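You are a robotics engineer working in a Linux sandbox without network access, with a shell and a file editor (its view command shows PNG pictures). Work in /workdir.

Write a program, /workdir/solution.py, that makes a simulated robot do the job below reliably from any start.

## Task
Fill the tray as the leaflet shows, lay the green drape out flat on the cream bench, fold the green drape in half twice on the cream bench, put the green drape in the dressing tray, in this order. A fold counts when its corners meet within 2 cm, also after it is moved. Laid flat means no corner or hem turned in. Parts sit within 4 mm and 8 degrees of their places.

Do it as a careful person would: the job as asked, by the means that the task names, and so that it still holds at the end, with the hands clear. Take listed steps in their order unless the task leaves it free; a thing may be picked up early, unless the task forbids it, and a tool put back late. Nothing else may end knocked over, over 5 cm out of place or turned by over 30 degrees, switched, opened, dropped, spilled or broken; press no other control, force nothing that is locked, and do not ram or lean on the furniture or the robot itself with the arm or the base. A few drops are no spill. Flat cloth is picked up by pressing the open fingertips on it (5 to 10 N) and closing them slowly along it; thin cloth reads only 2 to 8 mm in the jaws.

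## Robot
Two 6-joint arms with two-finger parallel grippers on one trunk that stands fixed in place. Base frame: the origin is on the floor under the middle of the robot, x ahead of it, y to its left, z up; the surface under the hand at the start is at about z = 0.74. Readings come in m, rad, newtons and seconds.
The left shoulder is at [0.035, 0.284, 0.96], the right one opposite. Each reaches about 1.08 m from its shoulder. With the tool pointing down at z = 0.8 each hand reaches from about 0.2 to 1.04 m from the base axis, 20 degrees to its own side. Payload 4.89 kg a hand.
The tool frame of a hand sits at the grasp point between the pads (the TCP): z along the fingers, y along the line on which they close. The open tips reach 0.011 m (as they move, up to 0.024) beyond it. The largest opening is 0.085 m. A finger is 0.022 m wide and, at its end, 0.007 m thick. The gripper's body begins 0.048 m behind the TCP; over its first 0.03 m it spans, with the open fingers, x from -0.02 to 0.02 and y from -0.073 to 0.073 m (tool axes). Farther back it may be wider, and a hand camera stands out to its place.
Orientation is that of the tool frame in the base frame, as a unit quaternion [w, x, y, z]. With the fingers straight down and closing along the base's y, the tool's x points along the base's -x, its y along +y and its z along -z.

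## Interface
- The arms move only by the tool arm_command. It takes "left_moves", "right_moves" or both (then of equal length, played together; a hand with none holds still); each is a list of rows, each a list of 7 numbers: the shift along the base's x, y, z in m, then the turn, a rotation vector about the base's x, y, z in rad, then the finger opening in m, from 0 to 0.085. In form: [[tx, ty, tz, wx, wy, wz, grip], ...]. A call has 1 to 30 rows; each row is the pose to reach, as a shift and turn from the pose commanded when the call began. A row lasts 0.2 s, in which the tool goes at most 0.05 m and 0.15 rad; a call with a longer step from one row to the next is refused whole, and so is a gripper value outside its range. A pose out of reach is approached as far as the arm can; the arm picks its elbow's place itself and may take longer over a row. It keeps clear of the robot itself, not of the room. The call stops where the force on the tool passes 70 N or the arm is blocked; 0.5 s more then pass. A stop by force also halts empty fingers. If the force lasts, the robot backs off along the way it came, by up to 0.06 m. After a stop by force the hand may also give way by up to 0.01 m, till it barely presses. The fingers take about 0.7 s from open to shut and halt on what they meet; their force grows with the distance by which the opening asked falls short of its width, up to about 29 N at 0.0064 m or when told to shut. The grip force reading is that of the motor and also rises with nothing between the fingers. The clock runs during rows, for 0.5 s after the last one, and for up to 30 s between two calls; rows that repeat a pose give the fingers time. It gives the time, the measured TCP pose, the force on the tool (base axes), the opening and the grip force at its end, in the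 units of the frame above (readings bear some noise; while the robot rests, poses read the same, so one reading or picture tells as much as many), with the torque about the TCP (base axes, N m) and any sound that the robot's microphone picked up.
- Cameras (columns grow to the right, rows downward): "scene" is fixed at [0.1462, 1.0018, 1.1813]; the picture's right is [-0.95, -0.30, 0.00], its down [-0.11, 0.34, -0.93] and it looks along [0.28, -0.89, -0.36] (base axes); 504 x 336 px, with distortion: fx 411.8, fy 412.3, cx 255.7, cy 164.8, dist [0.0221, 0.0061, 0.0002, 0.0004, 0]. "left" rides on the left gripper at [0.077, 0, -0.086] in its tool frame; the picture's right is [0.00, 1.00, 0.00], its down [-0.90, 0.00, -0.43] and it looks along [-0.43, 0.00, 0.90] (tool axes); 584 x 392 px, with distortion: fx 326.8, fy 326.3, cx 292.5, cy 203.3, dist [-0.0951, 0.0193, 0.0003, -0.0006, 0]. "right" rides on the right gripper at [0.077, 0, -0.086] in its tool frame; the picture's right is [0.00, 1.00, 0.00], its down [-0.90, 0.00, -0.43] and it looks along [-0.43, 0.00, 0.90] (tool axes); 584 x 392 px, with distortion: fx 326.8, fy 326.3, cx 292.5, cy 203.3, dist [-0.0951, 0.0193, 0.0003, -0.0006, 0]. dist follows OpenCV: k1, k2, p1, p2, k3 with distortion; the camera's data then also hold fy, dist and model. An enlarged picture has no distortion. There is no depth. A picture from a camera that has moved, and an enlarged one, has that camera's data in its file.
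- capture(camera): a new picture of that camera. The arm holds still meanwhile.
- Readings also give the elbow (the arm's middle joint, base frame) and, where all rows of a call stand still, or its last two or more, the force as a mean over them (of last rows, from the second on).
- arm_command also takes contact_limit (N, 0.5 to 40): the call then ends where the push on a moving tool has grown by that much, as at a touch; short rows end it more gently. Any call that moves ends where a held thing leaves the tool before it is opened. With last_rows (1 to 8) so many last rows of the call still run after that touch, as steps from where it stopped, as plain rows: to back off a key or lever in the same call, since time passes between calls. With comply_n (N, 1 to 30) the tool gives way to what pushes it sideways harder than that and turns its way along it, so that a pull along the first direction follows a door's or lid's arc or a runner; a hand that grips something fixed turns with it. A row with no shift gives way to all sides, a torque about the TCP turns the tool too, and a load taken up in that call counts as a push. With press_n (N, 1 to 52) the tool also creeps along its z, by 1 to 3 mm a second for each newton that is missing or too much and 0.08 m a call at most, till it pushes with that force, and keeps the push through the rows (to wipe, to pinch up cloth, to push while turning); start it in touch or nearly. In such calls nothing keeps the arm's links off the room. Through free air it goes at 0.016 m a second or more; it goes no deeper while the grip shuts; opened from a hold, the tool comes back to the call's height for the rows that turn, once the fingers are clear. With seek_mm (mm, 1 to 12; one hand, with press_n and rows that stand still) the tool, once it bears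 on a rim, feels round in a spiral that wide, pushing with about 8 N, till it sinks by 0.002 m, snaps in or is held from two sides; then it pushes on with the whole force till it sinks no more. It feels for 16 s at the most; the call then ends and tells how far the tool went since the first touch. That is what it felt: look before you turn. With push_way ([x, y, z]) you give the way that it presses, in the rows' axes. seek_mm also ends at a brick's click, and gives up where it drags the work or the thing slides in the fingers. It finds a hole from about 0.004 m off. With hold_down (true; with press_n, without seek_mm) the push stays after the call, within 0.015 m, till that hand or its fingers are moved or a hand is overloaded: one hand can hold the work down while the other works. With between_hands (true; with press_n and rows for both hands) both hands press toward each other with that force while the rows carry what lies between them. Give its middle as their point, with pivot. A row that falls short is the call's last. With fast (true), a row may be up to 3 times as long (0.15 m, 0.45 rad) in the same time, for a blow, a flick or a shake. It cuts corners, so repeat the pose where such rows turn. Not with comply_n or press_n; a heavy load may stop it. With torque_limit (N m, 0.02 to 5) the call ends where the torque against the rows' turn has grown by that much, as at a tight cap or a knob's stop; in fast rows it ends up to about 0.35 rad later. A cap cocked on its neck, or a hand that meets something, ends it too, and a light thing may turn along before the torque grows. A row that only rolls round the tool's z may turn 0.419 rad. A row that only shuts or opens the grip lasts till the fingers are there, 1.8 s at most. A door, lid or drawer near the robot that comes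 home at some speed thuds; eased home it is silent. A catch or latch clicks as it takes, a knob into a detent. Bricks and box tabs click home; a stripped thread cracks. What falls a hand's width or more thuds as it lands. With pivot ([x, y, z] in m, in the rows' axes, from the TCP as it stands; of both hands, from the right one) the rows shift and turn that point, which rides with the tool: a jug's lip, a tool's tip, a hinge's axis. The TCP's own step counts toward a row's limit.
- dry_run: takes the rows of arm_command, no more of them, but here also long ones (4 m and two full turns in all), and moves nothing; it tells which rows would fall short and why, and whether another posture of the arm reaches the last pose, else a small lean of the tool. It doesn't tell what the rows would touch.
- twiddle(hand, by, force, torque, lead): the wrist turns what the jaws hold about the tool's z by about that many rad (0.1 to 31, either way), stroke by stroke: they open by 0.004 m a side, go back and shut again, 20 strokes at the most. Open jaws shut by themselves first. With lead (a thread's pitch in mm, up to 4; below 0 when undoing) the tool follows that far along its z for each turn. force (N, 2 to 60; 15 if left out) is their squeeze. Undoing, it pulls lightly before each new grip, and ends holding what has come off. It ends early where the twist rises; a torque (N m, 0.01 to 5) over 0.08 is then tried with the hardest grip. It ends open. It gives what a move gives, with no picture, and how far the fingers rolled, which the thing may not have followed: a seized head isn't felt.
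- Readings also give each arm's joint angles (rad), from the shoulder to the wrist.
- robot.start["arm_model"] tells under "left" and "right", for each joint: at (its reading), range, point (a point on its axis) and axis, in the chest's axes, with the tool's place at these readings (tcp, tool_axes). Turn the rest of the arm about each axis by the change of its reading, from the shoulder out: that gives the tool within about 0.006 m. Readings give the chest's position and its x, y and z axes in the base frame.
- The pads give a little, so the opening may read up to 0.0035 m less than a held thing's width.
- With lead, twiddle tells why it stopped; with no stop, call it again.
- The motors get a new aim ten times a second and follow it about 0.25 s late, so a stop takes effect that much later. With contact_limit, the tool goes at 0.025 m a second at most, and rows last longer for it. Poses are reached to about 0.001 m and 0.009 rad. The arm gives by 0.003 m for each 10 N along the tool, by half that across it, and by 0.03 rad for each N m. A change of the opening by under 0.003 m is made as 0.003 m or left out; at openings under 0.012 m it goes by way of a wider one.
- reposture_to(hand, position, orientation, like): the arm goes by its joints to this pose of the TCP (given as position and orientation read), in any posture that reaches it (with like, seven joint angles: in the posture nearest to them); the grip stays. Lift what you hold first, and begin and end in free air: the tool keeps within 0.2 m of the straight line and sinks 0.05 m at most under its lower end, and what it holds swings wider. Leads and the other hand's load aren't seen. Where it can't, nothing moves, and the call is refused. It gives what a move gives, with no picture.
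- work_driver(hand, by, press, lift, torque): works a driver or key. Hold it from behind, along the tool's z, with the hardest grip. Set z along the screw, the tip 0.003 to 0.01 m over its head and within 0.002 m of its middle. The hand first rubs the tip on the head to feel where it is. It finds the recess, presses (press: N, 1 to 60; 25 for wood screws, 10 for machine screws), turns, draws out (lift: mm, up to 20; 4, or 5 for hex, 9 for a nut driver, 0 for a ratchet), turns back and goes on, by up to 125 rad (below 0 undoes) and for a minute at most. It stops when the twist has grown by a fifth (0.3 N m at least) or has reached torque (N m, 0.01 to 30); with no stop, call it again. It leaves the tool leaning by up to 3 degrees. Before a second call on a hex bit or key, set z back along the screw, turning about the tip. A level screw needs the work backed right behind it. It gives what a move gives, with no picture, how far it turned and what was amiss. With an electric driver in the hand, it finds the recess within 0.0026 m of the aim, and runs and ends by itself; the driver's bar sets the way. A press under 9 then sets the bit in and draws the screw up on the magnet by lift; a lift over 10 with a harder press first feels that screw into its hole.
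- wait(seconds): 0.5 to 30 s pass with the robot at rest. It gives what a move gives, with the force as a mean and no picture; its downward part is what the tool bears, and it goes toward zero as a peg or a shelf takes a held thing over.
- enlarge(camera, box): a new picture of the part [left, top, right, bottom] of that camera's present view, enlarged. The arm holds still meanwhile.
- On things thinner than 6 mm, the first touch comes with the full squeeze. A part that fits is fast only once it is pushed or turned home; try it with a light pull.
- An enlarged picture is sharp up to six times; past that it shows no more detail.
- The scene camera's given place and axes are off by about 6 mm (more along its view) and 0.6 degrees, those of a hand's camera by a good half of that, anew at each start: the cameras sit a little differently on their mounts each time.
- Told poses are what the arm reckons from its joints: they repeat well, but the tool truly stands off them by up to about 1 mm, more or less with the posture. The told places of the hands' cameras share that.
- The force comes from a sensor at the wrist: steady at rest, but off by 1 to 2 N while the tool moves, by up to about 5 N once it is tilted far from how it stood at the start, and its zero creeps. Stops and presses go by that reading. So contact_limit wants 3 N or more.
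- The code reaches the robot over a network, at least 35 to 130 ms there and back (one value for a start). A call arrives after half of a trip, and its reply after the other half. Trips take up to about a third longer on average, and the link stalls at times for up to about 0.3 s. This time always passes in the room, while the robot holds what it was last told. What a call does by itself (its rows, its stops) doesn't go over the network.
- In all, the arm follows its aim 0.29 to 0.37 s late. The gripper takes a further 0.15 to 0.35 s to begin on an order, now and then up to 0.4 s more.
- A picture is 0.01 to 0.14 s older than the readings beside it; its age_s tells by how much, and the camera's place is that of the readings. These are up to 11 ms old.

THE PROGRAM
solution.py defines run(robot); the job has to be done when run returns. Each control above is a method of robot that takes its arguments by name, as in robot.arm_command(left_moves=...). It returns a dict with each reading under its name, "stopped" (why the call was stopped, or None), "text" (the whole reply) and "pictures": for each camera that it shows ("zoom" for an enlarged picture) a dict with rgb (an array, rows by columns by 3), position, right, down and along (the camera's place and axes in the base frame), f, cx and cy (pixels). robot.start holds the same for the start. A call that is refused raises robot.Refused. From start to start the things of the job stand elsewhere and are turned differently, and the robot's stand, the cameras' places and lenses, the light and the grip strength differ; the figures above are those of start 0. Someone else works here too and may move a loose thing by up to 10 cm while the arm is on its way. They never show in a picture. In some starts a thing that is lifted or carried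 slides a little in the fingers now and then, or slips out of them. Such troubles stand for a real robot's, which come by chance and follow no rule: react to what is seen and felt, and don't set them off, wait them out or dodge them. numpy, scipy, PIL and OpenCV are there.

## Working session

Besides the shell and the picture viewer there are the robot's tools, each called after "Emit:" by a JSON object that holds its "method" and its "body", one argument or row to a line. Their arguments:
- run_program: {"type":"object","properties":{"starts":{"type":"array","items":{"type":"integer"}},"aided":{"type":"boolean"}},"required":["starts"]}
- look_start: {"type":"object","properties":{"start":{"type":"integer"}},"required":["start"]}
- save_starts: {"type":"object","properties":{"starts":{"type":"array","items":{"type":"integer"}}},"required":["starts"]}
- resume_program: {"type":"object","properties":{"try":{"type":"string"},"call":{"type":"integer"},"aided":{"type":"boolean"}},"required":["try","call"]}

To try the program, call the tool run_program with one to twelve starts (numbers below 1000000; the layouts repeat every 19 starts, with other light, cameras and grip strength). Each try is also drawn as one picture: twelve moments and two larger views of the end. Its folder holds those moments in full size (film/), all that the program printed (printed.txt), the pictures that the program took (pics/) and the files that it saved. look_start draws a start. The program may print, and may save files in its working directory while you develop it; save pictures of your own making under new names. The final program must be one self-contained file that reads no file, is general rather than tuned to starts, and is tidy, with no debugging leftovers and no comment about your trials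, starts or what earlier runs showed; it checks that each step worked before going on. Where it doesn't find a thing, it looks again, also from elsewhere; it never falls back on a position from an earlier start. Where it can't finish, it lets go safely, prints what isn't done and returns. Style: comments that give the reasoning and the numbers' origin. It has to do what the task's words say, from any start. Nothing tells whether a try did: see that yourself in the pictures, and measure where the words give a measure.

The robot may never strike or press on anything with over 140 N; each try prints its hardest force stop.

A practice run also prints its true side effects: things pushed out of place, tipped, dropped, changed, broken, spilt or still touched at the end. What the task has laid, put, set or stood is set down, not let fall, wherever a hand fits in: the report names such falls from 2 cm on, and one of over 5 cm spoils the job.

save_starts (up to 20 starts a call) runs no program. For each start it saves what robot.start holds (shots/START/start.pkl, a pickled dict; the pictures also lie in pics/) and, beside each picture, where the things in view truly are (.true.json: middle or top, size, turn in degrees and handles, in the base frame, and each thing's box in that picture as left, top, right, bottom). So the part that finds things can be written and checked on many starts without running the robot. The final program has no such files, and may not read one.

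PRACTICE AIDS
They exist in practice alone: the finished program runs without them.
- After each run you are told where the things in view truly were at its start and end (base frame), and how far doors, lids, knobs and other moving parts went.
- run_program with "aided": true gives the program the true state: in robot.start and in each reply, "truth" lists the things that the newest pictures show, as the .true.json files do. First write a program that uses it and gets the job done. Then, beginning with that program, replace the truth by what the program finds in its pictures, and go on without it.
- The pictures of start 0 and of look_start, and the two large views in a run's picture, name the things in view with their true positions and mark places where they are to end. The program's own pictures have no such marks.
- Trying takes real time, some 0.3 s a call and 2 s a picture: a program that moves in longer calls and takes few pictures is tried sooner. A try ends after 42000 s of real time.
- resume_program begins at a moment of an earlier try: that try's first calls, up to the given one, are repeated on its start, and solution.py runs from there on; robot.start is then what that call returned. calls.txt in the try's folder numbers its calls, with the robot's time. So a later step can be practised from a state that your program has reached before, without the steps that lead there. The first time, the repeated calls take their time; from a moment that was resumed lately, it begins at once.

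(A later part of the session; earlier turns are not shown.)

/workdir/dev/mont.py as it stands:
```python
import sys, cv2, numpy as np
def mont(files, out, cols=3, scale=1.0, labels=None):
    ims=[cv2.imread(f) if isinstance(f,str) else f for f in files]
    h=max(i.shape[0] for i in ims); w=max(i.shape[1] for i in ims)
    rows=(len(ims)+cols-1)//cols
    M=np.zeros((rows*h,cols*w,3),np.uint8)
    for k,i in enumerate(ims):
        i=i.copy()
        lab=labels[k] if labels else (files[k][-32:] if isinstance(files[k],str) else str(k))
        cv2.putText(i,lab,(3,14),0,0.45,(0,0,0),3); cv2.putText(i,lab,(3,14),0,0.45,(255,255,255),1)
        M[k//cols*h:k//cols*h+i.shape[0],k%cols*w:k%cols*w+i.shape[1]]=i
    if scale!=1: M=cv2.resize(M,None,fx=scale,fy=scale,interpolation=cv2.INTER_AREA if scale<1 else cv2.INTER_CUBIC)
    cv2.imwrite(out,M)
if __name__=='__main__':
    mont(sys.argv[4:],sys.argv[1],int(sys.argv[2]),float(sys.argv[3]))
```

Emit:
{"method": "run_program", "body": {
  "starts": [138,140,141,142,144,147],
  "aided": true
}}

```text
start 138: the program ran to its end; ended at 339 s after 239 calls; force stops 0; side effects: none; picture: runs/065_start138/film.png
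truly, at the start (base frame, m): steel gallipot middle [0.686, 0.054, 0.76], turned 71.0 degrees; steel gallipot middle [0.778, 0.012, 0.76], turned -133.0 degrees; small iodine vial middle [0.606, -0.401, 0.779], turned -44.0 degrees; small spirit vial middle [0.585, -0.138, 0.779], turned 14.0 degrees; capped suture tube middle [0.58, -0.229, 0.778], turned -174.0 degrees; green drape middle [0.86, 0.192, 0.759], its own corners [[0.828, 0.191, 0.741], [0.78, 0.088, 0.741], [0.897, 0.2, 0.741], [0.899, 0.336, 0.741]], 24% lying open; cream bench top [0.923, -0.029, 0.74], turned -90.0 degrees; dressing tray top [0.823, -0.214, 0.744], turned -90.0 degrees; dressing tray middle [0.823, -0.274, 0.751], turned -90.0 degrees
truly, at the end (base frame, m): steel gallipot middle [0.815, -0.387, 0.764], turned 71.0 degrees; steel gallipot middle [0.735, -0.384, 0.764], turned -132.0 degrees; small iodine vial middle [0.662, -0.399, 0.765], turned -78.0 degrees; small spirit vial middle [0.904, -0.44, 0.783], turned -17.0 degrees; capped suture tube middle [0.776, -0.447, 0.782], turned 9.0 degrees; green drape middle [0.86, 0.192, 0.759], its own corners [[0.828, 0.191, 0.741], [0.78, 0.088, 0.741], [0.897, 0.2, 0.741], [0.899, 0.336, 0.741]], 24% lying open; cream bench top [0.923, -0.029, 0.74], turned -90.0 degrees; dressing tray top [0.823, -0.214, 0.744], turned -90.0 degrees; dressing tray middle [0.823, -0.274, 0.751], turned -90.0 degrees; leaflet middle [1.144, -0.288, 0.873], turned -83.0 degrees

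start 140: the program ran to its end; ended at 303 s after 204 calls; force stops 0; side effects: none; picture: runs/065_start140/film.png
truly, at the start (base frame, m): steel gallipot middle [0.612, 0.103, 0.76], turned -48.0 degrees; steel gallipot middle [0.642, 0.018, 0.76], turned -84.0 degrees; small iodine vial middle [0.625, -0.15, 0.779], turned -102.0 degrees; small spirit vial middle [0.6, -0.312, 0.779], turned -147.0 degrees; capped suture tube middle [0.594, -0.23, 0.778], turned 150.0 degrees; green drape middle [0.828, 0.314, 0.758], its own corners [[0.8, 0.34, 0.741], [0.72, 0.244, 0.741], [0.877, 0.313, 0.741], [0.908, 0.449, 0.741]], 26% lying open; cream bench top [0.923, 0.071, 0.74], turned -90.0 degrees; dressing tray top [0.823, -0.114, 0.744], turned -90.0 degrees; dressing tray middle [0.823, -0.174, 0.751], turned -90.0 degrees
truly, at the end (base frame, m): steel gallipot middle [0.815, -0.286, 0.764], turned -49.0 degrees; steel gallipot middle [0.563, -0.04, 0.764], turned -88.0 degrees; small iodine vial middle [0.905, -0.28, 0.783], turned -132.0 degrees; small spirit vial middle [0.903, -0.34, 0.783], turned -117.0 degrees; capped suture tube middle [0.776, -0.346, 0.782], turned 150.0 degrees; green drape middle [0.828, 0.314, 0.758], its own corners [[0.8, 0.34, 0.741], [0.72, 0.244, 0.741], [0.877, 0.313, 0.741], [0.908, 0.449, 0.741]], 26% lying open; dressing tray top [0.823, -0.114, 0.744], turned -90.0 degrees; dressing tray middle [0.823, -0.174, 0.751], turned -90.0 degrees; leaflet middle [1.084, -0.264, 0.873], turned -89.0 degrees

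start 141: the program ran to its end; ended at 421 s after 299 calls; force stops 0; side effects: none; picture: runs/065_start141/film.png
truly, at the start (base frame, m): steel gallipot middle [0.563, 0.042, 0.76], turned 68.0 degrees; steel gallipot middle [0.539, -0.19, 0.76], turned 112.0 degrees; small iodine vial middle [0.552, -0.042, 0.779], turned -107.0 degrees; small spirit vial middle [0.534, -0.306, 0.779], turned 164.0 degrees; capped suture tube middle [0.499, -0.391, 0.778], turned -130.0 degrees; green drape middle [0.751, 0.179, 0.759], its own corners [[0.721, 0.19, 0.741], [0.663, 0.083, 0.741], [0.805, 0.194, 0.741], [0.801, 0.321, 0.741]], 26% lying open; cream bench top [0.823, 0.021, 0.74], turned -90.0 degrees; dressing tray top [0.723, -0.164, 0.744], turned -90.0 degrees; dressing tray middle [0.723, -0.224, 0.751], turned -90.0 degrees; leaflet middle [0.986, -0.192, 0.873], turned -94.0 degrees
truly, at the end (base frame, m): steel gallipot middle [0.687, -0.266, 0.769], turned 100.0 degrees; steel gallipot middle [0.638, -0.336, 0.764], turned 112.0 degrees; small iodine vial middle [0.569, -0.084, 0.765], turned -92.0 degrees; small spirit vial middle [0.809, -0.392, 0.783], turned 134.0 degrees; capped suture tube middle [0.679, -0.395, 0.782], turned -130.0 degrees; green drape middle [0.751, 0.179, 0.759], its own corners [[0.721, 0.19, 0.741], [0.663, 0.083, 0.741], [0.805, 0.194, 0.741], [0.801, 0.321, 0.741]], 26% lying open; cream bench top [0.823, 0.021, 0.74], turned -90.0 degrees; dressing tray top [0.729, -0.165, 0.744], turned -90.0 degrees; dressing tray middle [0.728, -0.225, 0.751], turned -90.0 degrees; leaflet middle [0.986, -0.192, 0.873], turned -94.0 degrees; folded teal scrub top middle [0.678, 0.856, 0.769],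 turned -89.0 degrees

start 142: the program ran to its end; ended at 315 s after 213 calls; force stops 0; side effects: none; picture: runs/065_start142/film.png
truly, at the start (base frame, m): steel gallipot middle [0.55, 0.109, 0.76], turned 178.0 degrees; steel gallipot middle [0.506, -0.066, 0.76], turned -47.0 degrees; small iodine vial middle [0.53, -0.286, 0.779], turned -87.0 degrees; small spirit vial middle [0.524, -0.367, 0.779], turned -137.0 degrees; capped suture tube middle [0.471, -0.181, 0.778], turned 142.0 degrees; green drape middle [0.792, 0.314, 0.759], its own corners [[0.761, 0.328, 0.741], [0.665, 0.262, 0.741], [0.854, 0.296, 0.742], [0.937, 0.405, 0.749]], 25% lying open; cream bench top [0.823, 0.071, 0.74], turned -90.0 degrees; dressing tray top [0.723, -0.114, 0.744], turned -90.0 degrees; dressing tray middle [0.723, -0.174, 0.751], turned -90.0 degrees
truly, at the end (base frame, m): steel gallipot middle [0.624, -0.286, 0.764], turned 162.0 degrees; steel gallipot middle [0.611, -0.22, 0.769], turned -158.0 degrees; small iodine vial middle [0.795, -0.28, 0.783], turned -117.0 degrees; small spirit vial middle [0.794, -0.34, 0.783], turned -137.0 degrees; capped suture tube middle [0.666, -0.346, 0.782], turned 141.0 degrees; green drape middle [0.792, 0.314, 0.759], its own corners [[0.761, 0.328, 0.741], [0.665, 0.262, 0.741], [0.854, 0.296, 0.742], [0.937, 0.405, 0.749]], 25% lying open; cream bench top [0.823, 0.071, 0.74], turned -90.0 degrees; dressing tray top [0.715, -0.114, 0.744], turned -90.0 degrees; dressing tray middle [0.714, -0.174, 0.751], turned -90.0 degrees

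start 144: the program ran to its end; ended at 282 s after 186 calls; force stops 0; side effects: none; picture: runs/065_start144/film.png
truly, at the start (base frame, m): steel gallipot middle [0.431, -0.102, 0.76], turned 106.0 degrees; steel gallipot middle [0.43, -0.22, 0.76], turned -153.0 degrees; small iodine vial middle [0.491, -0.577, 0.779], turned 115.0 degrees; small spirit vial middle [0.488, 0.017, 0.779], turned 5.0 degrees; capped suture tube middle [0.44, -0.325, 0.778], turned 85.0 degrees; green drape middle [0.611, 0.233, 0.762], its own corners [[0.576, 0.243, 0.741], [0.535, 0.129, 0.741], [0.673, 0.241, 0.741], [0.669, 0.36, 0.746]], 25% lying open; cream bench top [0.723, -0.079, 0.74], turned -90.0 degrees; dressing tray top [0.623, -0.264, 0.744], turned -90.0 degrees; dressing tray middle [0.623, -0.324, 0.751], turned -90.0 degrees; leaflet middle [0.919, -0.354, 0.873], turned -94.0 degrees
truly, at the end (base frame, m): steel gallipot middle [0.548, -0.243, 0.769], turned 91.0 degrees; steel gallipot middle [0.534, -0.437, 0.764], turned -153.0 degrees; small iodine vial middle [0.705, -0.429, 0.783], turned 55.0 degrees; small spirit vial middle [0.704, -0.49, 0.783], turned 12.0 degrees; capped suture tube middle [0.575, -0.496, 0.782], turned 85.0 degrees; green drape middle [0.611, 0.233, 0.762], its own corners [[0.576, 0.243, 0.741], [0.535, 0.129, 0.741], [0.673, 0.241, 0.741], [0.669, 0.36, 0.746]], 25% lying open; cream bench top [0.723, -0.079, 0.74], turned -90.0 degrees; dressing tray top [0.623, -0.264, 0.744], turned -90.0 degrees; dressing tray middle [0.623, -0.324, 0.751], turned -90.0 degrees; folded teal scrub top middle [0.578, 0.756, 0.769], turned -89.0 degrees; folded teal scrub top middle [0.574, 0.746, 0.749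], turned -91.0 degrees; leaflet middle [0.919, -0.354, 0.873], turned -94.0 degrees

start 147: the program ran to its end; ended at 338 s after 206 calls; force stops 0; side effects: none; picture: runs/065_start147/film.png
truly, at the start (base frame, m): steel gallipot middle [0.555, 0.014, 0.76], turned -87.0 degrees; steel gallipot middle [0.534, -0.113, 0.76], turned -171.0 degrees; small iodine vial middle [0.59, -0.22, 0.779], turned -134.0 degrees; small spirit vial middle [0.581, -0.381, 0.779], turned 108.0 degrees; capped suture tube middle [0.671, -0.559, 0.778], turned 95.0 degrees; green drape middle [0.774, 0.186, 0.759], its own corners [[0.744, 0.192, 0.741], [0.673, 0.105, 0.741], [0.831, 0.192, 0.741], [0.82, 0.318, 0.741]], 24% lying open; cream bench top [0.873, -0.079, 0.74], turned -90.0 degrees; dressing tray top [0.773, -0.264, 0.744], turned -90.0 degrees; dressing tray middle [0.773, -0.324, 0.751], turned -90.0 degrees
truly, at the end (base frame, m): steel gallipot middle [0.685, -0.15, 0.769], turned -93.0 degrees; steel gallipot middle [0.685, -0.436, 0.764], turned -171.0 degrees; small iodine vial middle [0.855, -0.431, 0.783], turned -135.0 degrees; small spirit vial middle [0.855, -0.489, 0.783], turned 108.0 degrees; capped suture tube middle [0.725, -0.497, 0.782], turned -63.0 degrees; green drape middle [0.774, 0.186, 0.759], its own corners [[0.744, 0.192, 0.741], [0.673, 0.105, 0.741], [0.831, 0.192, 0.741], [0.82, 0.318, 0.741]], 24% lying open; cream bench top [0.873, -0.079, 0.74], turned -90.0 degrees; dressing tray top [0.773, -0.264, 0.744], turned -90.0 degrees; dressing tray middle [0.773, -0.324, 0.751], turned -90.0 degrees; folded teal scrub top middle [0.728, 0.756, 0.769], turned -89.0 degrees; folded teal scrub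 top middle [0.724, 0.746, 0.749], turned -91.0 degrees
```

```bash
cd /workdir; for d in runs/065*; do echo == $d; grep -av "lowered\|picked" $d/log.txt | cut -c1-230; done
```

```text
== runs/065_start138
[11 17s] tray [ 0.8244 -0.2742] -0.41 front 0.551 mount [ 0.3  -0.    0.04] [3.5, -0.9, 2.5]
[26 40s] seated first gallipot True [(0.87, 1, None), (0.56, 8, 72), (0.43, 39, 180)] ([-0.6, -0.9], 0.764, 0)
[41 64s] seated second gallipot True [(0.88, 0, None), (0.55, 10, 84)] ([-0.6, -0.4], 0.764, 0)
[51 81s] DROPPED iodine vial 0.19 [-45.  -0.]
[53 84s] >> Trying again: the load slipped out of the fingers
[57 89s] seated iodine vial False [(0.44, 54, None), (0.43, 34, None)] ([-243.7, -19.2], 0.765, 75)
[61 95s] inspect iodine vial [659.0, -402.2] None [(0.55, 3, 180), (0.45, 58, 78), (0.44, 49, 282)] ([662.0, -399.0, 765.0], 75)
[63 97s] inspect iodine vial [723.0, -408.2] None [(0.49, 63, 180), (0.41, 12, 6), (0.4, 29, 288)] ([662.0, -399.0, 765.0], 75)
[65 98s] inspect iodine vial [685.0, -384.2] None [(0.51, 30, 174)] ([662.0, -399.0, 765.0], 75)
[71 107s] inspect iodine vial [659.0, -400.2] None [(0.58, 3, 180), (0.5, 50, 282), (0.5, 56, 78)] ([662.0, -399.0, 765.0], 75)
[73 109s] inspect iodine vial [883.0, -380.2] None [(0.47, 9, None), (0.47, 37, None)] ([662.0, -399.0, 765.0], 75)
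[75 112s] inspect iodine vial [693.0, -398.2] None [(0.54, 33, 180), (0.42, 29, 288), (0.4, 31, 6)] ([662.0, -399.0, 765.0], 75)
[81 119s] >> Trying again: the iodine vial is not to be seen
[85 123s] seated iodine vial False [(0.44, 54, None), (0.42, 35, None)] ([-243.7, -19.2], 0.765, 75)
[89 129s] inspect iodine vial [659.0, -402.2] None [(0.53, 4, 180), (0.44, 58, 78), (0.43, 49, 282)] ([662.0, -399.0, 765.0], 75)
[91 131s] inspect iodine vial [723.0, -408.2] None [(0.5, 63, 180), (0.42, 12, 6), (0.42, 29, 288)] ([662.0, -399.0, 765.0], 75)
[93 132s] inspect iodine vial [685.0, -384.2] None [(0.53, 30, 180), (0.42, 26, 72), (0.42, 44, 282)] ([662.0, -399.0, 765.0], 75)
[99 141s] inspect iodine vial [659.0, -400.2] None [(0.55, 3, 180), (0.45, 59, 72), (0.45, 50, 282)] ([662.0, -399.0, 765.0], 75)
[101 143s] inspect iodine vial [883.0, -380.2] None [(0.47, 8, None), (0.47, 38, None)] ([662.0, -399.0, 765.0], 75)
[103 145s] inspect iodine vial [693.0, -398.2] None [(0.56, 33, 180), (0.43, 30, 288), (0.41, 31, 6)] ([662.0, -399.0, 765.0], 75)
[109 153s] >> Trying again: the iodine vial is not to be seen
[113 157s] seated iodine vial False [(0.44, 54, None), (0.42, 34, None)] ([-243.7, -19.2], 0.765, 75)
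[117 163s] inspect iodine vial [661.0, -402.2] None [(0.55, 2, 180), (0.46, 58, 72), (0.44, 47, 282)] ([662.0, -399.0, 765.0], 75)
[119 164s] inspect iodine vial [685.0, -384.2] None [(0.55, 30, 180), (0.45, 24, 78), (0.43, 46, 282)] ([662.0, -399.0, 765.0], 75)
[121 166s] inspect iodine vial [757.0, -422.2] None [(0.46, 55, 288), (0.44, 42, 12), (0.43, 56, None)] ([662.0, -399.0, 765.0], 75)
[127 175s] inspect iodine vial [659.0, -400.2] None [(0.47, 3, 180)] ([662.0, -399.0, 765.0], 75)
[129 177s] inspect iodine vial [883.0, -380.2] None [(0.48, 8, None), (0.47, 38, None)] ([662.0, -399.0, 765.0], 75)
[131 179s] inspect iodine vial [693.0, -398.2] None [(0.55, 33, 180), (0.42, 30, 288)] ([662.0, -399.0, 765.0], 75)
[137 186s] >> Trying again: the iodine vial is not to be seen
[141 190s] seated iodine vial False [(0.44, 53, None), (0.43, 34, None)] ([-243.7, -19.2], 0.765, 75)
[145 196s] inspect iodine vial [659.0, -402.2] None [(0.53, 3, 180), (0.45, 49, 282), (0.45, 57, 78)] ([662.0, -399.0, 765.0], 75)
[147 198s] inspect iodine vial [723.0, -408.2] None [(0.5, 62, 180), (0.42, 12, 6), (0.41, 28, 288)] ([662.0, -399.0, 765.0], 75)
[149 199s] inspect iodine vial [757.0, -422.2] None [(0.47, 56, 288), (0.45, 42, 6), (0.44, 56, None)] ([662.0, -399.0, 765.0], 75)
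[155 208s] inspect iodine vial [659.0, -400.2] None [(0.51, 3, 180), (0.42, 59, 72), (0.42, 51, 282)] ([662.0, -399.0, 765.0], 75)
[157 210s] inspect iodine vial [883.0, -380.2] None [(0.47, 38, None), (0.47, 9, None)] ([662.0, -399.0, 765.0], 75)
[159 213s] inspect iodine vial [693.0, -398.2] None [(0.55, 34, 180), (0.43, 29, 288), (0.41, 30, 6)] ([662.0, -399.0, 765.0], 75)
[165 220s] >> Trying again: the iodine vial is not to be seen
[165 220s] FAILED iodine vial
[180 244s] seated spirit vial True [(0.79, 1, None), (0.67, 12, 174), (0.63, 53, None)] ([-0.2, -0.2], 0.783, 0)
[190 262s] DROPPED suture tube 0.72 [-45.  -0.]
[192 266s] >> Trying again: the load slipped out of the fingers
[196 271s] seated suture tube False [] ([-24.2, 65.9], 0.795, 70)
[202 279s] inspect suture tube [765.0, -392.2] ([754.0, -379.2], 198) [(0.76, 17, 198), (0.6, 60, 18)] ([751.0, -380.0, 795.0], 70)
[215 309s] stood up
[219 314s] inspect suture tube [765.0, -183.8] ([765.0, -198.8], None) [(0.96, 14, None), (0.58, 33, 180), (0.58, 31, 348)] ([765.0, -199.0, 782.0], 0)
[230 330s] seated suture tube True [(0.86, 3, None), (0.7, 12, 186)] ([0.8, -1.1], 0.782, 0)
[233 333s] seated first gallipot True [(0.84, 1, None), (0.53, 9, 114)] ([-0.6, -0.9], 0.764, 0)
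[235 335s] seated second gallipot True [(0.91, 3, None), (0.57, 8, 72), (0.48, 38, 162)] ([-0.6, 1.6], 0.764, 0)
[237 337s] seated spirit vial True [(0.78, 1, None), (0.67, 11, 174), (0.62, 51, None)] ([-1.2, -0.2], 0.783, 0)
[239 339s] seated suture tube True [(0.86, 2, None), (0.7, 13, 186)] ([0.8, -1.1], 0.782, 0)
[239 339s] PLACED 4
[239 339s] END t 338.7 real 904
== runs/065_start140
[11 17s] tray [ 0.8236 -0.1747] -0.04 front 0.551 mount [ 0.3  -0.18 -0.18] [-4.5, 1.5, -11.2]
[20 32s] >> Trying again: the fingers missed the first gallipot
[24 39s] seated first gallipot False [(0.8, 12, None), (0.52, 7, 144)] ([-229.5, 281.7], 0.76, 0)
[30 45s] inspect first gallipot [587.0, -4.7] ([587.0, -6.7], None) [(0.87, 1, None), (0.54, 4, 66), (0.42, 61, 90)] ([586.0, -5.0, 760.0], 0)
[36 59s] DROPPED first gallipot 0.17 [-35.  -0.]
[38 64s] >> Trying again: the load slipped out of the fingers
[42 70s] seated first gallipot False [(0.82, 12, None), (0.53, 5, 132)] ([-256.5, 248.7], 0.765, 88)
[46 74s] inspect first gallipot [573.0, -82.7] None [(0.58, 41, 90), (0.51, 10, 0), (0.45, 47, None)] ([559.0, -38.0, 765.0], 88)
[61 100s] seated first gallipot True [(0.84, 1, None), (0.51, 9, 114), (0.43, 38, 180)] ([-0.5, 0.7], 0.764, 0)
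[67 106s] >> Trying again: the second gallipot is not to be seen
[71 110s] seated second gallipot False [(0.8, 12, None), (0.53, 17, 90), (0.42, 60, None)] ([79.5, 0.6], 0.764, 0)
[77 117s] inspect second gallipot [575.0, -96.7] None [(0.63, 55, 90), (0.51, 3, 0), (0.44, 74, None)] ([559.0, -38.0, 765.0], 88)
[85 123s] inspect second gallipot [553.0, -34.7] ([562.0, -38.7], 84) [(0.64, 9, 84), (0.52, 54, 6), (0.49, 10, None)] ([559.0, -38.0, 765.0], 88)
[90 136s] >> Trying again: the fingers missed the second gallipot
[94 141s] seated second gallipot False [(0.83, 12, None), (0.55, 17, 90), (0.44, 30, 0)] ([79.5, 0.6], 0.764, 0)
[98 146s] inspect second gallipot [573.0, -84.7] None [(0.62, 46, 90), (0.5, 4, 6), (0.45, 37, None)] ([560.0, -42.0, 764.0], 89)
[106 153s] inspect second gallipot [553.0, -38.7] ([563.0, -43.7], 84) [(0.62, 11, 84), (0.49, 11, None), (0.44, 41, 90)] ([560.0, -42.0, 764.0], 89)
[111 167s] >> Trying again: the fingers missed the second gallipot
[115 172s] seated second gallipot False [(0.78, 12, None), (0.55, 17, 90), (0.43, 60, None)] ([79.5, 0.6], 0.764, 0)
[119 177s] inspect second gallipot [575.0, -102.7] None [(0.61, 56, 90), (0.51, 4, 6), (0.5, 71, 24)] ([562.0, -41.0, 764.0], 89)
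[127 183s] inspect second gallipot [563.0, -38.7] ([564.0, -41.7], 90) [(0.67, 3, 90), (0.52, 2, None), (0.52, 51, 6)] ([562.0, -41.0, 764.0], 89)
[132 197s] >> Trying again: the fingers missed the second gallipot
[136 202s] seated second gallipot False [(0.8, 12, None), (0.55, 17, 90), (0.44, 60, None)] ([79.5, 0.6], 0.764, 0)
[146 213s] inspect second gallipot [575.0, -82.7] ([575.0, -89.7], 6) [(0.6, 44, 90), (0.54, 6, 6), (0.47, 33, None)] ([563.0, -40.0, 764.0], 89)
[150 222s] >> Trying again: something is in the way at the second gallipot
[150 222s] FAILED second gallipot
[165 245s] seated iodine vial True [(0.88, 0, None), (0.7, 13, 180), (0.66, 43, 180)] ([-0.5, -0.3], 0.783, 0)
[180 272s] seated spirit vial True [(0.86, 3, None), (0.68, 34, 264), (0.59, 39, 96)] ([-2.5, -0.3], 0.783, 0)
[195 294s] seated suture tube True [(0.89, 0, None), (0.72, 15, 186)] ([0.5, 0.6], 0.782, 0)
[198 298s] seated first gallipot True [(0.86, 1, None), (0.53, 8, 108), (0.43, 38, 180)] ([-0.5, 0.7], 0.764, 0)
[200 299s] seated iodine vial True [(0.88, 0, None), (0.7, 13, 180), (0.66, 42, 180)] ([-0.5, -0.3], 0.783, 0)
[202 302s] seated spirit vial True [(0.87, 3, None), (0.67, 34, 270), (0.6, 55, None)] ([-2.5, -0.3], 0.783, 0)
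[204 303s] seated suture tube True [(0.88, 2, None), (0.7, 9, 186), (0.62, 46, 180)] ([0.5, 0.6], 0.782, 0)
[204 303s] PLACED 4
[204 303s] END t 303.3 real 766
== runs/065_start141
[11 17s] tray [ 0.7241 -0.225 ] -0.05 front 0.45 mount [ 0.25 -0.51  0.07] [-4.5, 0.8, -0.7]
[21 34s] DROPPED first gallipot 0.27 [-23. -39.]
[23 38s] >> Trying again: the load slipped out of the fingers
[27 42s] seated first gallipot False [(0.84, 11, None), (0.53, 6, 18)] ([-97.0, 86.0], 0.768, 89)
[37 52s] inspect first gallipot [628.0, -257.0] ([617.0, -252.0], 72) [(0.7, 12, 72), (0.55, 6, None), (0.46, 74, 6)] ([619.0, -251.0, 768.0], 89)
[42 69s] >> Trying again: the fingers missed the first gallipot
[46 74s] seated first gallipot False [(0.86, 7, None), (0.54, 3, 54), (0.41, 39, 0)] ([-93.0, 87.0], 0.769, 88)
[56 85s] inspect first gallipot [632.0, -255.0] ([622.0, -247.0], 240) [(0.62, 12, 60), (0.58, 5, None), (0.47, 75, 6)] ([623.0, -250.0, 769.0], 88)
[62 100s] >> Trying again: the fingers missed the first gallipot
[67 106s] seated first gallipot False [(0.88, 7, None), (0.55, 2, 42)] ([-94.0, 87.0], 0.768, 88)
[77 116s] inspect first gallipot [636.0, -331.0] ([641.0, -330.0], 0) [(0.57, 5, 0), (0.55, 6, None), (0.54, 53, 0)] ([622.0, -250.0, 768.0], 88)
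[82 126s] >> Trying again: the fingers missed the first gallipot
[86 131s] seated first gallipot False [(0.89, 7, None), (0.54, 3, 54)] ([-94.0, 87.0], 0.768, 88)
[96 143s] inspect first gallipot [636.0, -333.0] ([642.0, -329.0], 354) [(0.55, 7, 174), (0.55, 7, None), (0.53, 52, 0)] ([622.0, -250.0, 768.0], 88)
[101 153s] >> Trying again: the fingers missed the first gallipot
[101 153s] FAILED first gallipot
[116 176s] seated second gallipot True [(0.91, 4, None), (0.58, 10, 66)] ([2.0, 0.9], 0.764, 0)
[126 192s] DROPPED iodine vial 0.11 [-45.  -0.]
[128 196s] >> Trying again: the load slipped out of the fingers
[132 201s] seated iodine vial False [(0.45, 30, None), (0.44, 55, None)] ([-237.0, 246.1], 0.765, 75)
[136 207s] inspect iodine vial [570.0, -83.0] None [(0.57, 1, 174), (0.55, 26, None), (0.47, 49, 282)] ([569.0, -84.0, 765.0], 75)
[138 208s] inspect iodine vial [594.0, -95.0] None [(0.56, 9, None), (0.56, 29, 174), (0.42, 22, 282)] ([569.0, -84.0, 765.0], 75)
[140 211s] inspect iodine vial [662.0, -373.0] None [(0.42, 22, None), (0.41, 45, None)] ([569.0, -84.0, 765.0], 75)
[144 217s] inspect iodine vial [602.0, -81.0] None [(0.57, 35, 174), (0.55, 4, None), (0.43, 33, 270)] ([569.0, -84.0, 765.0], 75)
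[146 218s] inspect iodine vial [566.0, -85.0] None [(0.54, 3, 174), (0.5, 30, None), (0.4, 56, 78)] ([569.0, -84.0, 765.0], 75)
[148 221s] inspect iodine vial [672.0, -357.0] None [(0.43, 29, None), (0.41, 35, None)] ([569.0, -84.0, 765.0], 75)
[152 226s] inspect iodine vial [602.0, -107.0] None [(0.58, 42, 180), (0.55, 16, None), (0.43, 9, 270)] ([569.0, -84.0, 765.0], 75)
[154 228s] inspect iodine vial [566.0, -77.0] None [(0.55, 7, 174), (0.51, 31, None), (0.42, 52, 72)] ([569.0, -84.0, 765.0], 75)
[156 231s] inspect iodine vial [536.0, -307.0] None [(0.48, 0, None)] ([569.0, -84.0, 765.0], 75)
[162 239s] >> Trying again: the iodine vial is not to be seen
[166 243s] seated iodine vial False [(0.44, 30, None), (0.43, 54, None)] ([-237.0, 246.1], 0.765, 75)
[170 250s] inspect iodine vial [594.0, -95.0] None [(0.56, 29, 174), (0.55, 9, None), (0.41, 22, 282)] ([569.0, -84.0, 765.0], 75)
[172 252s] inspect iodine vial [570.0, -83.0] None [(0.57, 1, 174), (0.54, 26, None), (0.46, 49, 282)] ([569.0, -84.0, 765.0], 75)
[176 258s] inspect iodine vial [602.0, -83.0] None [(0.57, 35, 174), (0.54, 4, None)] ([569.0, -84.0, 765.0], 75)
[178 259s] inspect iodine vial [566.0, -85.0] None [(0.54, 3, 174), (0.52, 30, None), (0.43, 51, 282)] ([569.0, -84.0, 765.0], 75)
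[180 262s] inspect iodine vial [672.0, -357.0] None [(0.43, 29, None), (0.41, 35, None)] ([569.0, -84.0, 765.0], 75)
[184 268s] inspect iodine vial [602.0, -107.0] None [(0.57, 42, 180), (0.56, 16, None)] ([569.0, -84.0, 765.0], 75)
[186 270s] inspect iodine vial [566.0, -77.0] None [(0.57, 7, 174), (0.51, 31, None), (0.43, 56, 282)] ([569.0, -84.0, 765.0], 75)
[188 273s] inspect iodine vial [536.0, -307.0] None [(0.48, 0, None)] ([569.0, -84.0, 765.0], 75)
[194 280s] >> Trying again: the iodine vial is not to be seen
[198 284s] seated iodine vial False [(0.44, 31, None), (0.43, 55, None)] ([-237.0, 246.1], 0.765, 75)
[202 290s] inspect iodine vial [594.0, -95.0] None [(0.55, 9, None), (0.55, 30, 174)] ([569.0, -84.0, 765.0], 75)
[204 292s] inspect iodine vial [570.0, -83.0] None [(0.56, 2, 174), (0.54, 26, None), (0.45, 49, 282)] ([569.0, -84.0, 765.0], 75)
[206 295s] inspect iodine vial [662.0, -373.0] None [(0.43, 21, None), (0.41, 45, None)] ([569.0, -84.0, 765.0], 75)
[210 303s] inspect iodine vial [568.0, -85.0] None [(0.55, 1, 174), (0.52, 28, None), (0.45, 49, 282)] ([569.0, -84.0, 765.0], 75)
[212 304s] inspect iodine vial [602.0, -81.0] None [(0.53, 4, None), (0.52, 35, 174)] ([569.0, -84.0, 765.0], 75)
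[214 307s] inspect iodine vial [672.0, -357.0] None [(0.43, 30, None), (0.41, 35, None)] ([569.0, -84.0, 765.0], 75)
[218 312s] inspect iodine vial [602.0, -107.0] None [(0.54, 16, None), (0.53, 42, 180)] ([569.0, -84.0, 765.0], 75)
[220 314s] inspect iodine vial [566.0, -77.0] None [(0.52, 7, 174), (0.5, 31, None)] ([569.0, -84.0, 765.0], 75)
[222 316s] inspect iodine vial [788.0, -331.0] None [(0.48, 16, None), (0.46, 45, None)] ([569.0, -84.0, 765.0], 75)
[228 323s] >> Trying again: the iodine vial is not to be seen
[232 327s] seated iodine vial False [(0.44, 31, None), (0.44, 55, None)] ([-237.0, 246.1], 0.765, 75)
[236 333s] inspect iodine vial [570.0, -83.0] None [(0.53, 2, 174), (0.52, 26, None), (0.41, 49, 282)] ([569.0, -84.0, 765.0], 75)
[238 334s] inspect iodine vial [594.0, -95.0] None [(0.54, 9, None), (0.52, 30, 174)] ([569.0, -84.0, 765.0], 75)
[240 337s] inspect iodine vial [662.0, -373.0] None [(0.42, 23, None), (0.41, 46, None)] ([569.0, -84.0, 765.0], 75)
[244 344s] inspect iodine vial [602.0, -83.0] None [(0.58, 36, 174), (0.55, 3, None), (0.45, 31, 270)] ([569.0, -84.0, 765.0], 75)
[246 345s] inspect iodine vial [566.0, -85.0] None [(0.57, 3, 174), (0.53, 30, None), (0.44, 51, 282)] ([569.0, -84.0, 765.0], 75)
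[248 348s] inspect iodine vial [672.0, -357.0] None [(0.44, 29, None), (0.41, 36, None)] ([569.0, -84.0, 765.0], 75)
[252 355s] inspect iodine vial [602.0, -107.0] None [(0.58, 41, 180), (0.56, 16, None), (0.4, 8, 270)] ([569.0, -84.0, 765.0], 75)
[254 356s] inspect iodine vial [566.0, -77.0] None [(0.57, 7, 174), (0.52, 31, None), (0.45, 56, 282)] ([569.0, -84.0, 765.0], 75)
[256 360s] inspect iodine vial [536.0, -307.0] None [(0.48, 0, None), (0.41, 56, None)] ([569.0, -84.0, 765.0], 75)
[262 368s] >> Trying again: the iodine vial is not to be seen
[262 368s] FAILED iodine vial
[277 390s] seated spirit vial True [(0.83, 4, None), (0.65, 18, 186), (0.63, 45, 84)] ([3.1, -1.9], 0.783, 0)
[292 414s] seated suture tube True [(0.87, 4, None), (0.69, 16, 180), (0.44, 43, None)] ([3.1, 2.0], 0.782, 0)
[295 416s] seated second gallipot True [(0.91, 4, None), (0.57, 10, 66)] ([2.0, 0.9], 0.764, 0)
[297 419s] seated spirit vial True [(0.81, 3, None), (0.64, 18, 186), (0.63, 46, 84)] ([3.1, -1.9], 0.783, 0)
[299 421s] seated suture tube True [(0.86, 4, None), (0.69, 17, 180), (0.44, 42, None)] ([3.1, 2.0], 0.782, 0)
[299 421s] PLACED 3
[299 421s] END t 421.1 real 1121
== runs/065_start142
[11 17s] tray [ 0.723  -0.1739] -0.01 front 0.448 mount [ 0.22 -0.33 -0.07] [0.8, 1.5, 2.4]
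[21 33s] DROPPED first gallipot 0.8 [-45.  -0.]
[23 37s] >> Trying again: the load slipped out of the fingers
[27 41s] seated first gallipot False [(0.86, 10, None), (0.55, 7, 0)] ([-80.0, 62.9], 0.769, 88)
[37 51s] inspect first gallipot [634.0, -225.9] ([634.0, -219.9], 228) [(0.68, 54, None), (0.64, 6, 48), (0.49, 8, None)] ([635.0, -223.0, 769.0], 88)
[42 64s] >> Trying again: the fingers missed the first gallipot
[46 69s] seated first gallipot False [(0.86, 10, None), (0.54, 7, 0)] ([-80.0, 66.9], 0.769, 88)
[56 78s] inspect first gallipot [644.0, -219.9] ([635.0, -216.9], 222) [(0.64, 9, 42), (0.62, 61, None), (0.55, 6, None)] ([635.0, -219.0, 769.0], 88)
[61 90s] >> Trying again: the fingers missed the first gallipot
[65 95s] seated first gallipot False [(0.84, 10, None), (0.54, 6, 42)] ([-84.0, 65.9], 0.769, 88)
[75 106s] inspect first gallipot [640.0, -221.9] ([631.0, -217.9], 216) [(0.67, 59, None), (0.61, 9, 36), (0.56, 5, None)] ([631.0, -220.0, 769.0], 88)
[80 118s] >> Trying again: the fingers missed the first gallipot
[84 123s] seated first gallipot False [(0.85, 11, None), (0.55, 8, 0)] ([-88.0, 63.9], 0.769, 88)
[94 133s] inspect first gallipot [634.0, -225.9] ([627.0, -219.9], 24) [(0.66, 54, None), (0.62, 9, 24), (0.52, 7, None)] ([627.0, -222.0, 769.0], 88)
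[100 146s] >> Trying again: the fingers missed the first gallipot
[100 146s] FAILED first gallipot
[111 164s] DROPPED second gallipot 0.48 [-45.  -0.]
[113 168s] >> Trying again: the load slipped out of the fingers
[117 173s] seated second gallipot False [(0.8, 11, None), (0.55, 9, 0), (0.44, 31, 0)] ([-7.0, 67.9], 0.769, 88)
[123 178s] inspect second gallipot [628.0, -75.9] ([623.0, -76.9], None) [(0.68, 5, None), (0.44, 9, 72)] ([613.0, -79.0, 771.0], 27)
[131 201s] STOP stopped in row 3 (right hand): it sank and bears again, or is held from two sides; the commanded pose is now t 0.0851 0.0498
[135 206s] seated second gallipot False [(0.64, 22, 0), (0.53, 54, None), (0.46, 4, None)] ([-9.0, -0.1], 0.772, 31)
[135 206s] >> Trying again: the second gallipot does not sit in its hole
[139 210s] seated second gallipot False [(0.68, 12, 174), (0.45, 10, None), (0.44, 31, 0)] ([0.8, 0.4], 0.772, 31)
[149 219s] inspect second gallipot [618.0, -227.5] ([614.0, -218.5], 204) [(0.56, 9, 24), (0.51, 63, None), (0.45, 4, None)] ([612.0, -223.0, 769.0], 88)
[155 232s] >> Trying again: the fingers missed the second gallipot
[159 237s] seated second gallipot True [(0.8, 1, None), (0.5, 9, 114), (0.46, 24, 0)] ([-1.2, 0.4], 0.764, 0)
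[174 259s] seated iodine vial True [(0.9, 1, None), (0.67, 12, 180), (0.62, 43, 180)] ([-0.2, 0.4], 0.783, 0)
[189 283s] seated spirit vial True [(0.86, 2, None), (0.66, 32, None), (0.64, 13, 186)] ([-0.5, 1.4], 0.783, 0)
[204 306s] seated suture tube True [(0.88, 1, None), (0.69, 15, 180), (0.44, 43, None)] ([1.6, 0.9], 0.782, 0)
[207 308s] seated second gallipot True [(0.85, 1, None), (0.53, 5, 96)] ([-1.2, 0.4], 0.764, 0)
[209 311s] seated iodine vial True [(0.91, 1, None), (0.67, 11, 174), (0.64, 43, 180)] ([-0.2, 1.4], 0.783, 0)
[211 312s] seated spirit vial True [(0.86, 2, None), (0.65, 13, 186), (0.64, 31, None)] ([-0.5, 1.4], 0.783, 0)
[213 315s] seated suture tube True [(0.87, 1, None), (0.68, 17, 180), (0.44, 44, None)] ([1.6, 0.9], 0.782, 0)
[213 315s] PLACED 4
[213 315s] END t 314.9 real 850
== runs/065_start144
[11 17s] tray [ 0.6231 -0.3243] -0.19 front 0.35 mount [ 0.26  0.13 -0.22] [0.6, 1.6, 1.9]
[21 35s] DROPPED first gallipot 0.38 [-45.  -0.]
[23 38s] >> Trying again: the load slipped out of the fingers
[27 43s] seated first gallipot False [(0.83, 11, None), (0.54, 8, 0)] ([-74.8, 145.3], 0.769, 88)
[37 52s] inspect first gallipot [544.0, -290.3] ([542.0, -290.3], 264) [(0.66, 2, 84), (0.57, 4, None)] ([540.0, -291.0, 769.0], 88)
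[42 66s] >> Trying again: the fingers missed the first gallipot
[46 71s] seated first gallipot False [(0.85, 11, None), (0.55, 7, 168)] ([-71.8, 147.3], 0.769, 88)
[56 81s] inspect first gallipot [548.0, -288.3] ([544.0, -286.3], 270) [(0.72, 4, 90), (0.51, 5, None)] ([543.0, -289.0, 769.0], 88)
[61 96s] >> Trying again: the fingers missed the first gallipot
[65 101s] seated first gallipot False [(0.82, 11, None), (0.54, 8, 24)] ([-70.8, 156.3], 0.769, 88)
[75 111s] inspect first gallipot [548.0, -280.3] ([545.0, -280.3], 90) [(0.73, 2, 90), (0.52, 5, None)] ([544.0, -280.0, 769.0], 88)
[80 124s] >> Trying again: the fingers missed the first gallipot
[84 129s] seated first gallipot False [(0.85, 11, None), (0.54, 11, 0)] ([-69.8, 188.3], 0.769, 88)
[94 139s] inspect first gallipot [548.0, -246.3] ([547.0, -248.3], 90) [(0.69, 2, 90), (0.53, 2, None), (0.4, 37, 6)] ([545.0, -248.0, 769.0], 88)
[99 152s] >> Trying again: the fingers missed the first gallipot
[99 152s] FAILED first gallipot
[114 176s] seated second gallipot True [(0.89, 1, None), (0.55, 8, 90)] ([-0.8, -1.0], 0.764, 0)
[129 200s] seated iodine vial True [(0.86, 1, None), (0.66, 10, 180), (0.64, 43, 180)] ([0.2, 0.6], 0.783, 0)
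[139 218s] DROPPED spirit vial 0.53 [-0. -0.]
[141 221s] >> Trying again: the load slipped out of the fingers
[145 225s] seated spirit vial False [(0.71, 37, 270), (0.64, 22, 18), (0.63, 10, None)] ([-84.6, 236.6], 0.783, 0)
[151 233s] inspect spirit vial [620.0, -254.3] ([620.0, -252.3], None) [(0.97, 2, None), (0.7, 27, 18), (0.59, 30, 132)] ([620.0, -253.0, 783.0], 0)
[162 252s] seated spirit vial True [(0.82, 2, None), (0.67, 13, 192), (0.66, 26, 12)] ([-0.6, -0.4], 0.783, 0)
[177 274s] seated suture tube True [(0.88, 0, None), (0.68, 15, 180), (0.6, 56, 180)] ([0.4, 0.1], 0.782, 0)
[180 277s] seated second gallipot True [(0.89, 0, None), (0.53, 9, 90)] ([-0.8, -1.0], 0.764, 0)
[182 279s] seated iodine vial True [(0.87, 0, None), (0.69, 13, 186), (0.65, 43, 180)] ([0.2, 0.6], 0.783, 0)
[184 280s] seated spirit vial True [(0.84, 1, None), (0.66, 13, 192), (0.65, 25, 12)] ([-0.6, -0.4], 0.783, 0)
[186 282s] seated suture tube True [(0.87, 0, None), (0.68, 12, 174), (0.6, 55, 180)] ([0.4, 0.1], 0.782, 0)
[186 282s] PLACED 4
[186 282s] END t 281.9 real 703
== runs/065_start147
[11 18s] tray [ 0.7732 -0.3243] -0.14 front 0.5 mount [ 0.07  0.05 -0.3 ] [-1.5, -1.0, -2.4]
[21 35s] DROPPED first gallipot 0.43 [-35.  -0.]
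[23 39s] >> Trying again: the load slipped out of the fingers
[27 44s] seated first gallipot False [(0.78, 11, None), (0.54, 8, 18)] ([-75.9, 283.2], 0.769, 88)
[37 54s] inspect first gallipot [692.0, -148.3] ([689.0, -152.3], 90) [(0.66, 4, 90), (0.51, 8, None)] ([689.0, -153.0, 769.0], 88)
[42 67s] >> Trying again: the fingers missed the first gallipot
[46 73s] seated first gallipot False [(0.79, 11, None), (0.55, 7, 0)] ([-75.9, 286.2], 0.769, 88)
[56 83s] inspect first gallipot [692.0, -146.3] ([688.0, -150.3], 90) [(0.73, 5, 90), (0.57, 5, None)] ([689.0, -150.0, 769.0], 88)
[61 96s] >> Trying again: the fingers missed the first gallipot
[65 102s] seated first gallipot False [(0.79, 11, None), (0.54, 7, 24)] ([-76.9, 286.2], 0.769, 88)
[69 108s] inspect first gallipot [574.0, -72.3] None [(0.88, 56, None), (0.53, 49, 144), (0.51, 10, 144)] ([534.0, -113.0, 760.0], 0)
[77 114s] inspect first gallipot [692.0, -146.3] ([687.0, -150.3], 90) [(0.72, 6, 90), (0.55, 5, None)] ([688.0, -150.0, 769.0], 88)
[82 128s] >> Trying again: the fingers missed the first gallipot
[86 134s] seated first gallipot False [(0.78, 11, None), (0.53, 8, 0)] ([-77.9, 286.2], 0.769, 88)
[96 145s] inspect first gallipot [690.0, -144.3] ([685.0, -150.3], 90) [(0.65, 7, 90), (0.55, 5, None)] ([687.0, -150.0, 769.0], 88)
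[101 158s] >> Trying again: the fingers missed the first gallipot
[101 158s] FAILED first gallipot
[116 185s] seated second gallipot True [(0.88, 1, None), (0.53, 8, 90)] ([0.1, 0.0], 0.764, 0)
[131 208s] seated iodine vial True [(0.88, 0, None), (0.7, 14, 180), (0.42, 56, None)] ([0.1, -0.5], 0.783, 0)
[146 232s] seated spirit vial True [(0.8, 0, None), (0.67, 13, 198), (0.67, 26, 6)] ([0.2, 0.5], 0.783, 0)
[156 251s] DROPPED suture tube 0.77 [ -0. -45.]
[158 255s] >> Trying again: the load slipped out of the fingers
[162 260s] seated suture tube False [(0.47, 66, None), (0.44, 44, None)] ([-15.8, -99.9], 0.753, 89)
[166 267s] inspect suture tube [714.0, -536.3] None [(0.65, 61, 276), (0.48, 12, 96)] ([709.0, -596.0, 753.0], 89)
[170 270s] inspect suture tube [710.0, -600.3] ([710.0, -594.3], 282) [(0.68, 6, 282), (0.49, 70, 96)] ([709.0, -596.0, 753.0], 89)
[182 304s] stood up
[186 309s] inspect suture tube [713.4, -234.1] ([713.4, -218.1], None) [(0.97, 16, None), (0.61, 37, 150), (0.6, 8, 270)] ([713.0, -218.0, 782.0], 0)
[197 329s] seated suture tube True [(0.86, 4, None), (0.71, 12, 180), (0.44, 44, None)] ([0.2, -0.9], 0.782, 0)
[200 331s] seated second gallipot True [(0.87, 1, None), (0.55, 9, 78)] ([0.1, 0.0], 0.764, 0)
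[202 334s] seated iodine vial True [(0.87, 0, None), (0.7, 14, 180)] ([0.1, -1.5], 0.783, 0)
[204 336s] seated spirit vial True [(0.81, 1, None), (0.68, 12, 186), (0.67, 22, 12)] ([0.2, 0.5], 0.783, 0)
[206 338s] seated suture tube True [(0.87, 4, None), (0.7, 15, 180), (0.44, 44, None)] ([0.2, -0.9], 0.782, 0)
[206 338s] PLACED 4
[206 338s] END t 338.1 real 886
```

```bash
cd /workdir; ls runs/065_start144 runs/065_start144/pics | head -40; sed -n 30,46p runs/065_start144/calls.txt; sed -n 1,12p runs/065_start144/log.txt | cut -c1-200; ls runs/065_start138/pics | sed -n 1,30p
```

```text
runs/065_start144:
calls.txt
film
film.png
log.txt
pics
printed.txt
solution.py

runs/065_start144/pics:
000_left.json
000_left.png
000_right.json
000_right.png
000_scene.json
000_scene.png
003_right.json
003_right.png
006_right.json
006_right.png
008_right.json
008_right.png
011_right.json
011_right.png
013_right.json
013_right.png
016_right.json
016_right.png
018_right.json
018_right.png
031_right.json
031_right.png
033_right.json
033_right.png
035_right.json
035_right.png
038_right.json
038_right.png
040_right.json
040_right.png
30 47.8 s arm_command
31 47.9 s capture
32 49.0 s arm_command
33 49.0 s capture
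34 50.6 s arm_command
35 50.6 s capture
36 52.4 s arm_command
37 52.4 s capture
38 55.8 s arm_command
39 60.7 s arm_command
40 62.9 s arm_command
41 64.2 s arm_command
42 65.6 s arm_command
43 68.5 s arm_command
44 68.5 s capture
45 70.7 s arm_command
46 70.8 s capture
[11 17s] tray [ 0.6231 -0.3243] -0.19 front 0.35 mount [ 0.26  0.13 -0.22] [0.6, 1.6, 1.9]
[18 30s] picked first gallipot err [-0.7, -0.6] 0.0496 yaw 0.0
[21 35s] DROPPED first gallipot 0.38 [-45.  -0.]
[23 38s] >> Trying again: the load slipped out of the fingers
[27 43s] seated first gallipot False [(0.83, 11, None), (0.54, 8, 0)] ([-74.8, 145.3], 0.769, 88)
[37 52s] inspect first gallipot [544.0, -290.3] ([542.0, -290.3], 264) [(0.66, 2, 84), (0.57, 4, None)] ([540.0, -291.0, 769.0], 88)
[42 66s] >> Trying again: the fingers missed the first gallipot
[46 71s] seated first gallipot False [(0.85, 11, None), (0.55, 7, 168)] ([-71.8, 147.3], 0.769, 88)
[56 81s] inspect first gallipot [548.0, -288.3] ([544.0, -286.3], 270) [(0.72, 4, 90), (0.51, 5, None)] ([543.0, -289.0, 769.0], 88)
[61 96s] >> Trying again: the fingers missed the first gallipot
[65 101s] seated first gallipot False [(0.82, 11, None), (0.54, 8, 24)] ([-70.8, 156.3], 0.769, 88)
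[75 111s] inspect first gallipot [548.0, -280.3] ([545.0, -280.3], 90) [(0.73, 2, 90), (0.52, 5, None)] ([544.0, -280.0, 769.0], 88)
000_left.json
000_left.png
000_right.json
000_right.png
000_scene.json
000_scene.png
003_right.json
003_right.png
006_right.json
006_right.png
008_right.json
008_right.png
011_right.json
011_right.png
013_right.json
013_right.png
016_right.json
016_right.png
018_right.json
018_right.png
025_right.json
025_right.png
032_right.json
032_right.png
035_right.json
035_right.png
037_right.json
037_right.png
044_right.json
044_right.png
```

```bash
cd /workdir; ls runs/065_start138/pics | grep png | sed -n 14,24p | tr '\n' ' '; ls runs/065_start144/pics | grep png | sed -n 10,22p | tr '\n' ' '; python3 dev/mont.py out/m.png 3 0.8 runs/065_start144/pics/0{33,35,38,40}_right.png $(ls runs/065_start138/pics/*_right.png | sed -n 20,21p); ls -la out/m.png
```

```text
037_right.png 044_right.png 051_right.png 054_right.png 056_right.png 069_right.png 071_right.png 074_right.png 076_right.png 078_right.png 081_right.png 018_right.png 031_right.png 033_right.png 035_right.png 038_right.png 040_right.png 042_right.png 044_right.png 054_right.png 056_right.png 058_right.png 061_right.png 063_right.png -rw-r--r-- 1 agent agent 1165286 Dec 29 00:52 out/m.png
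```

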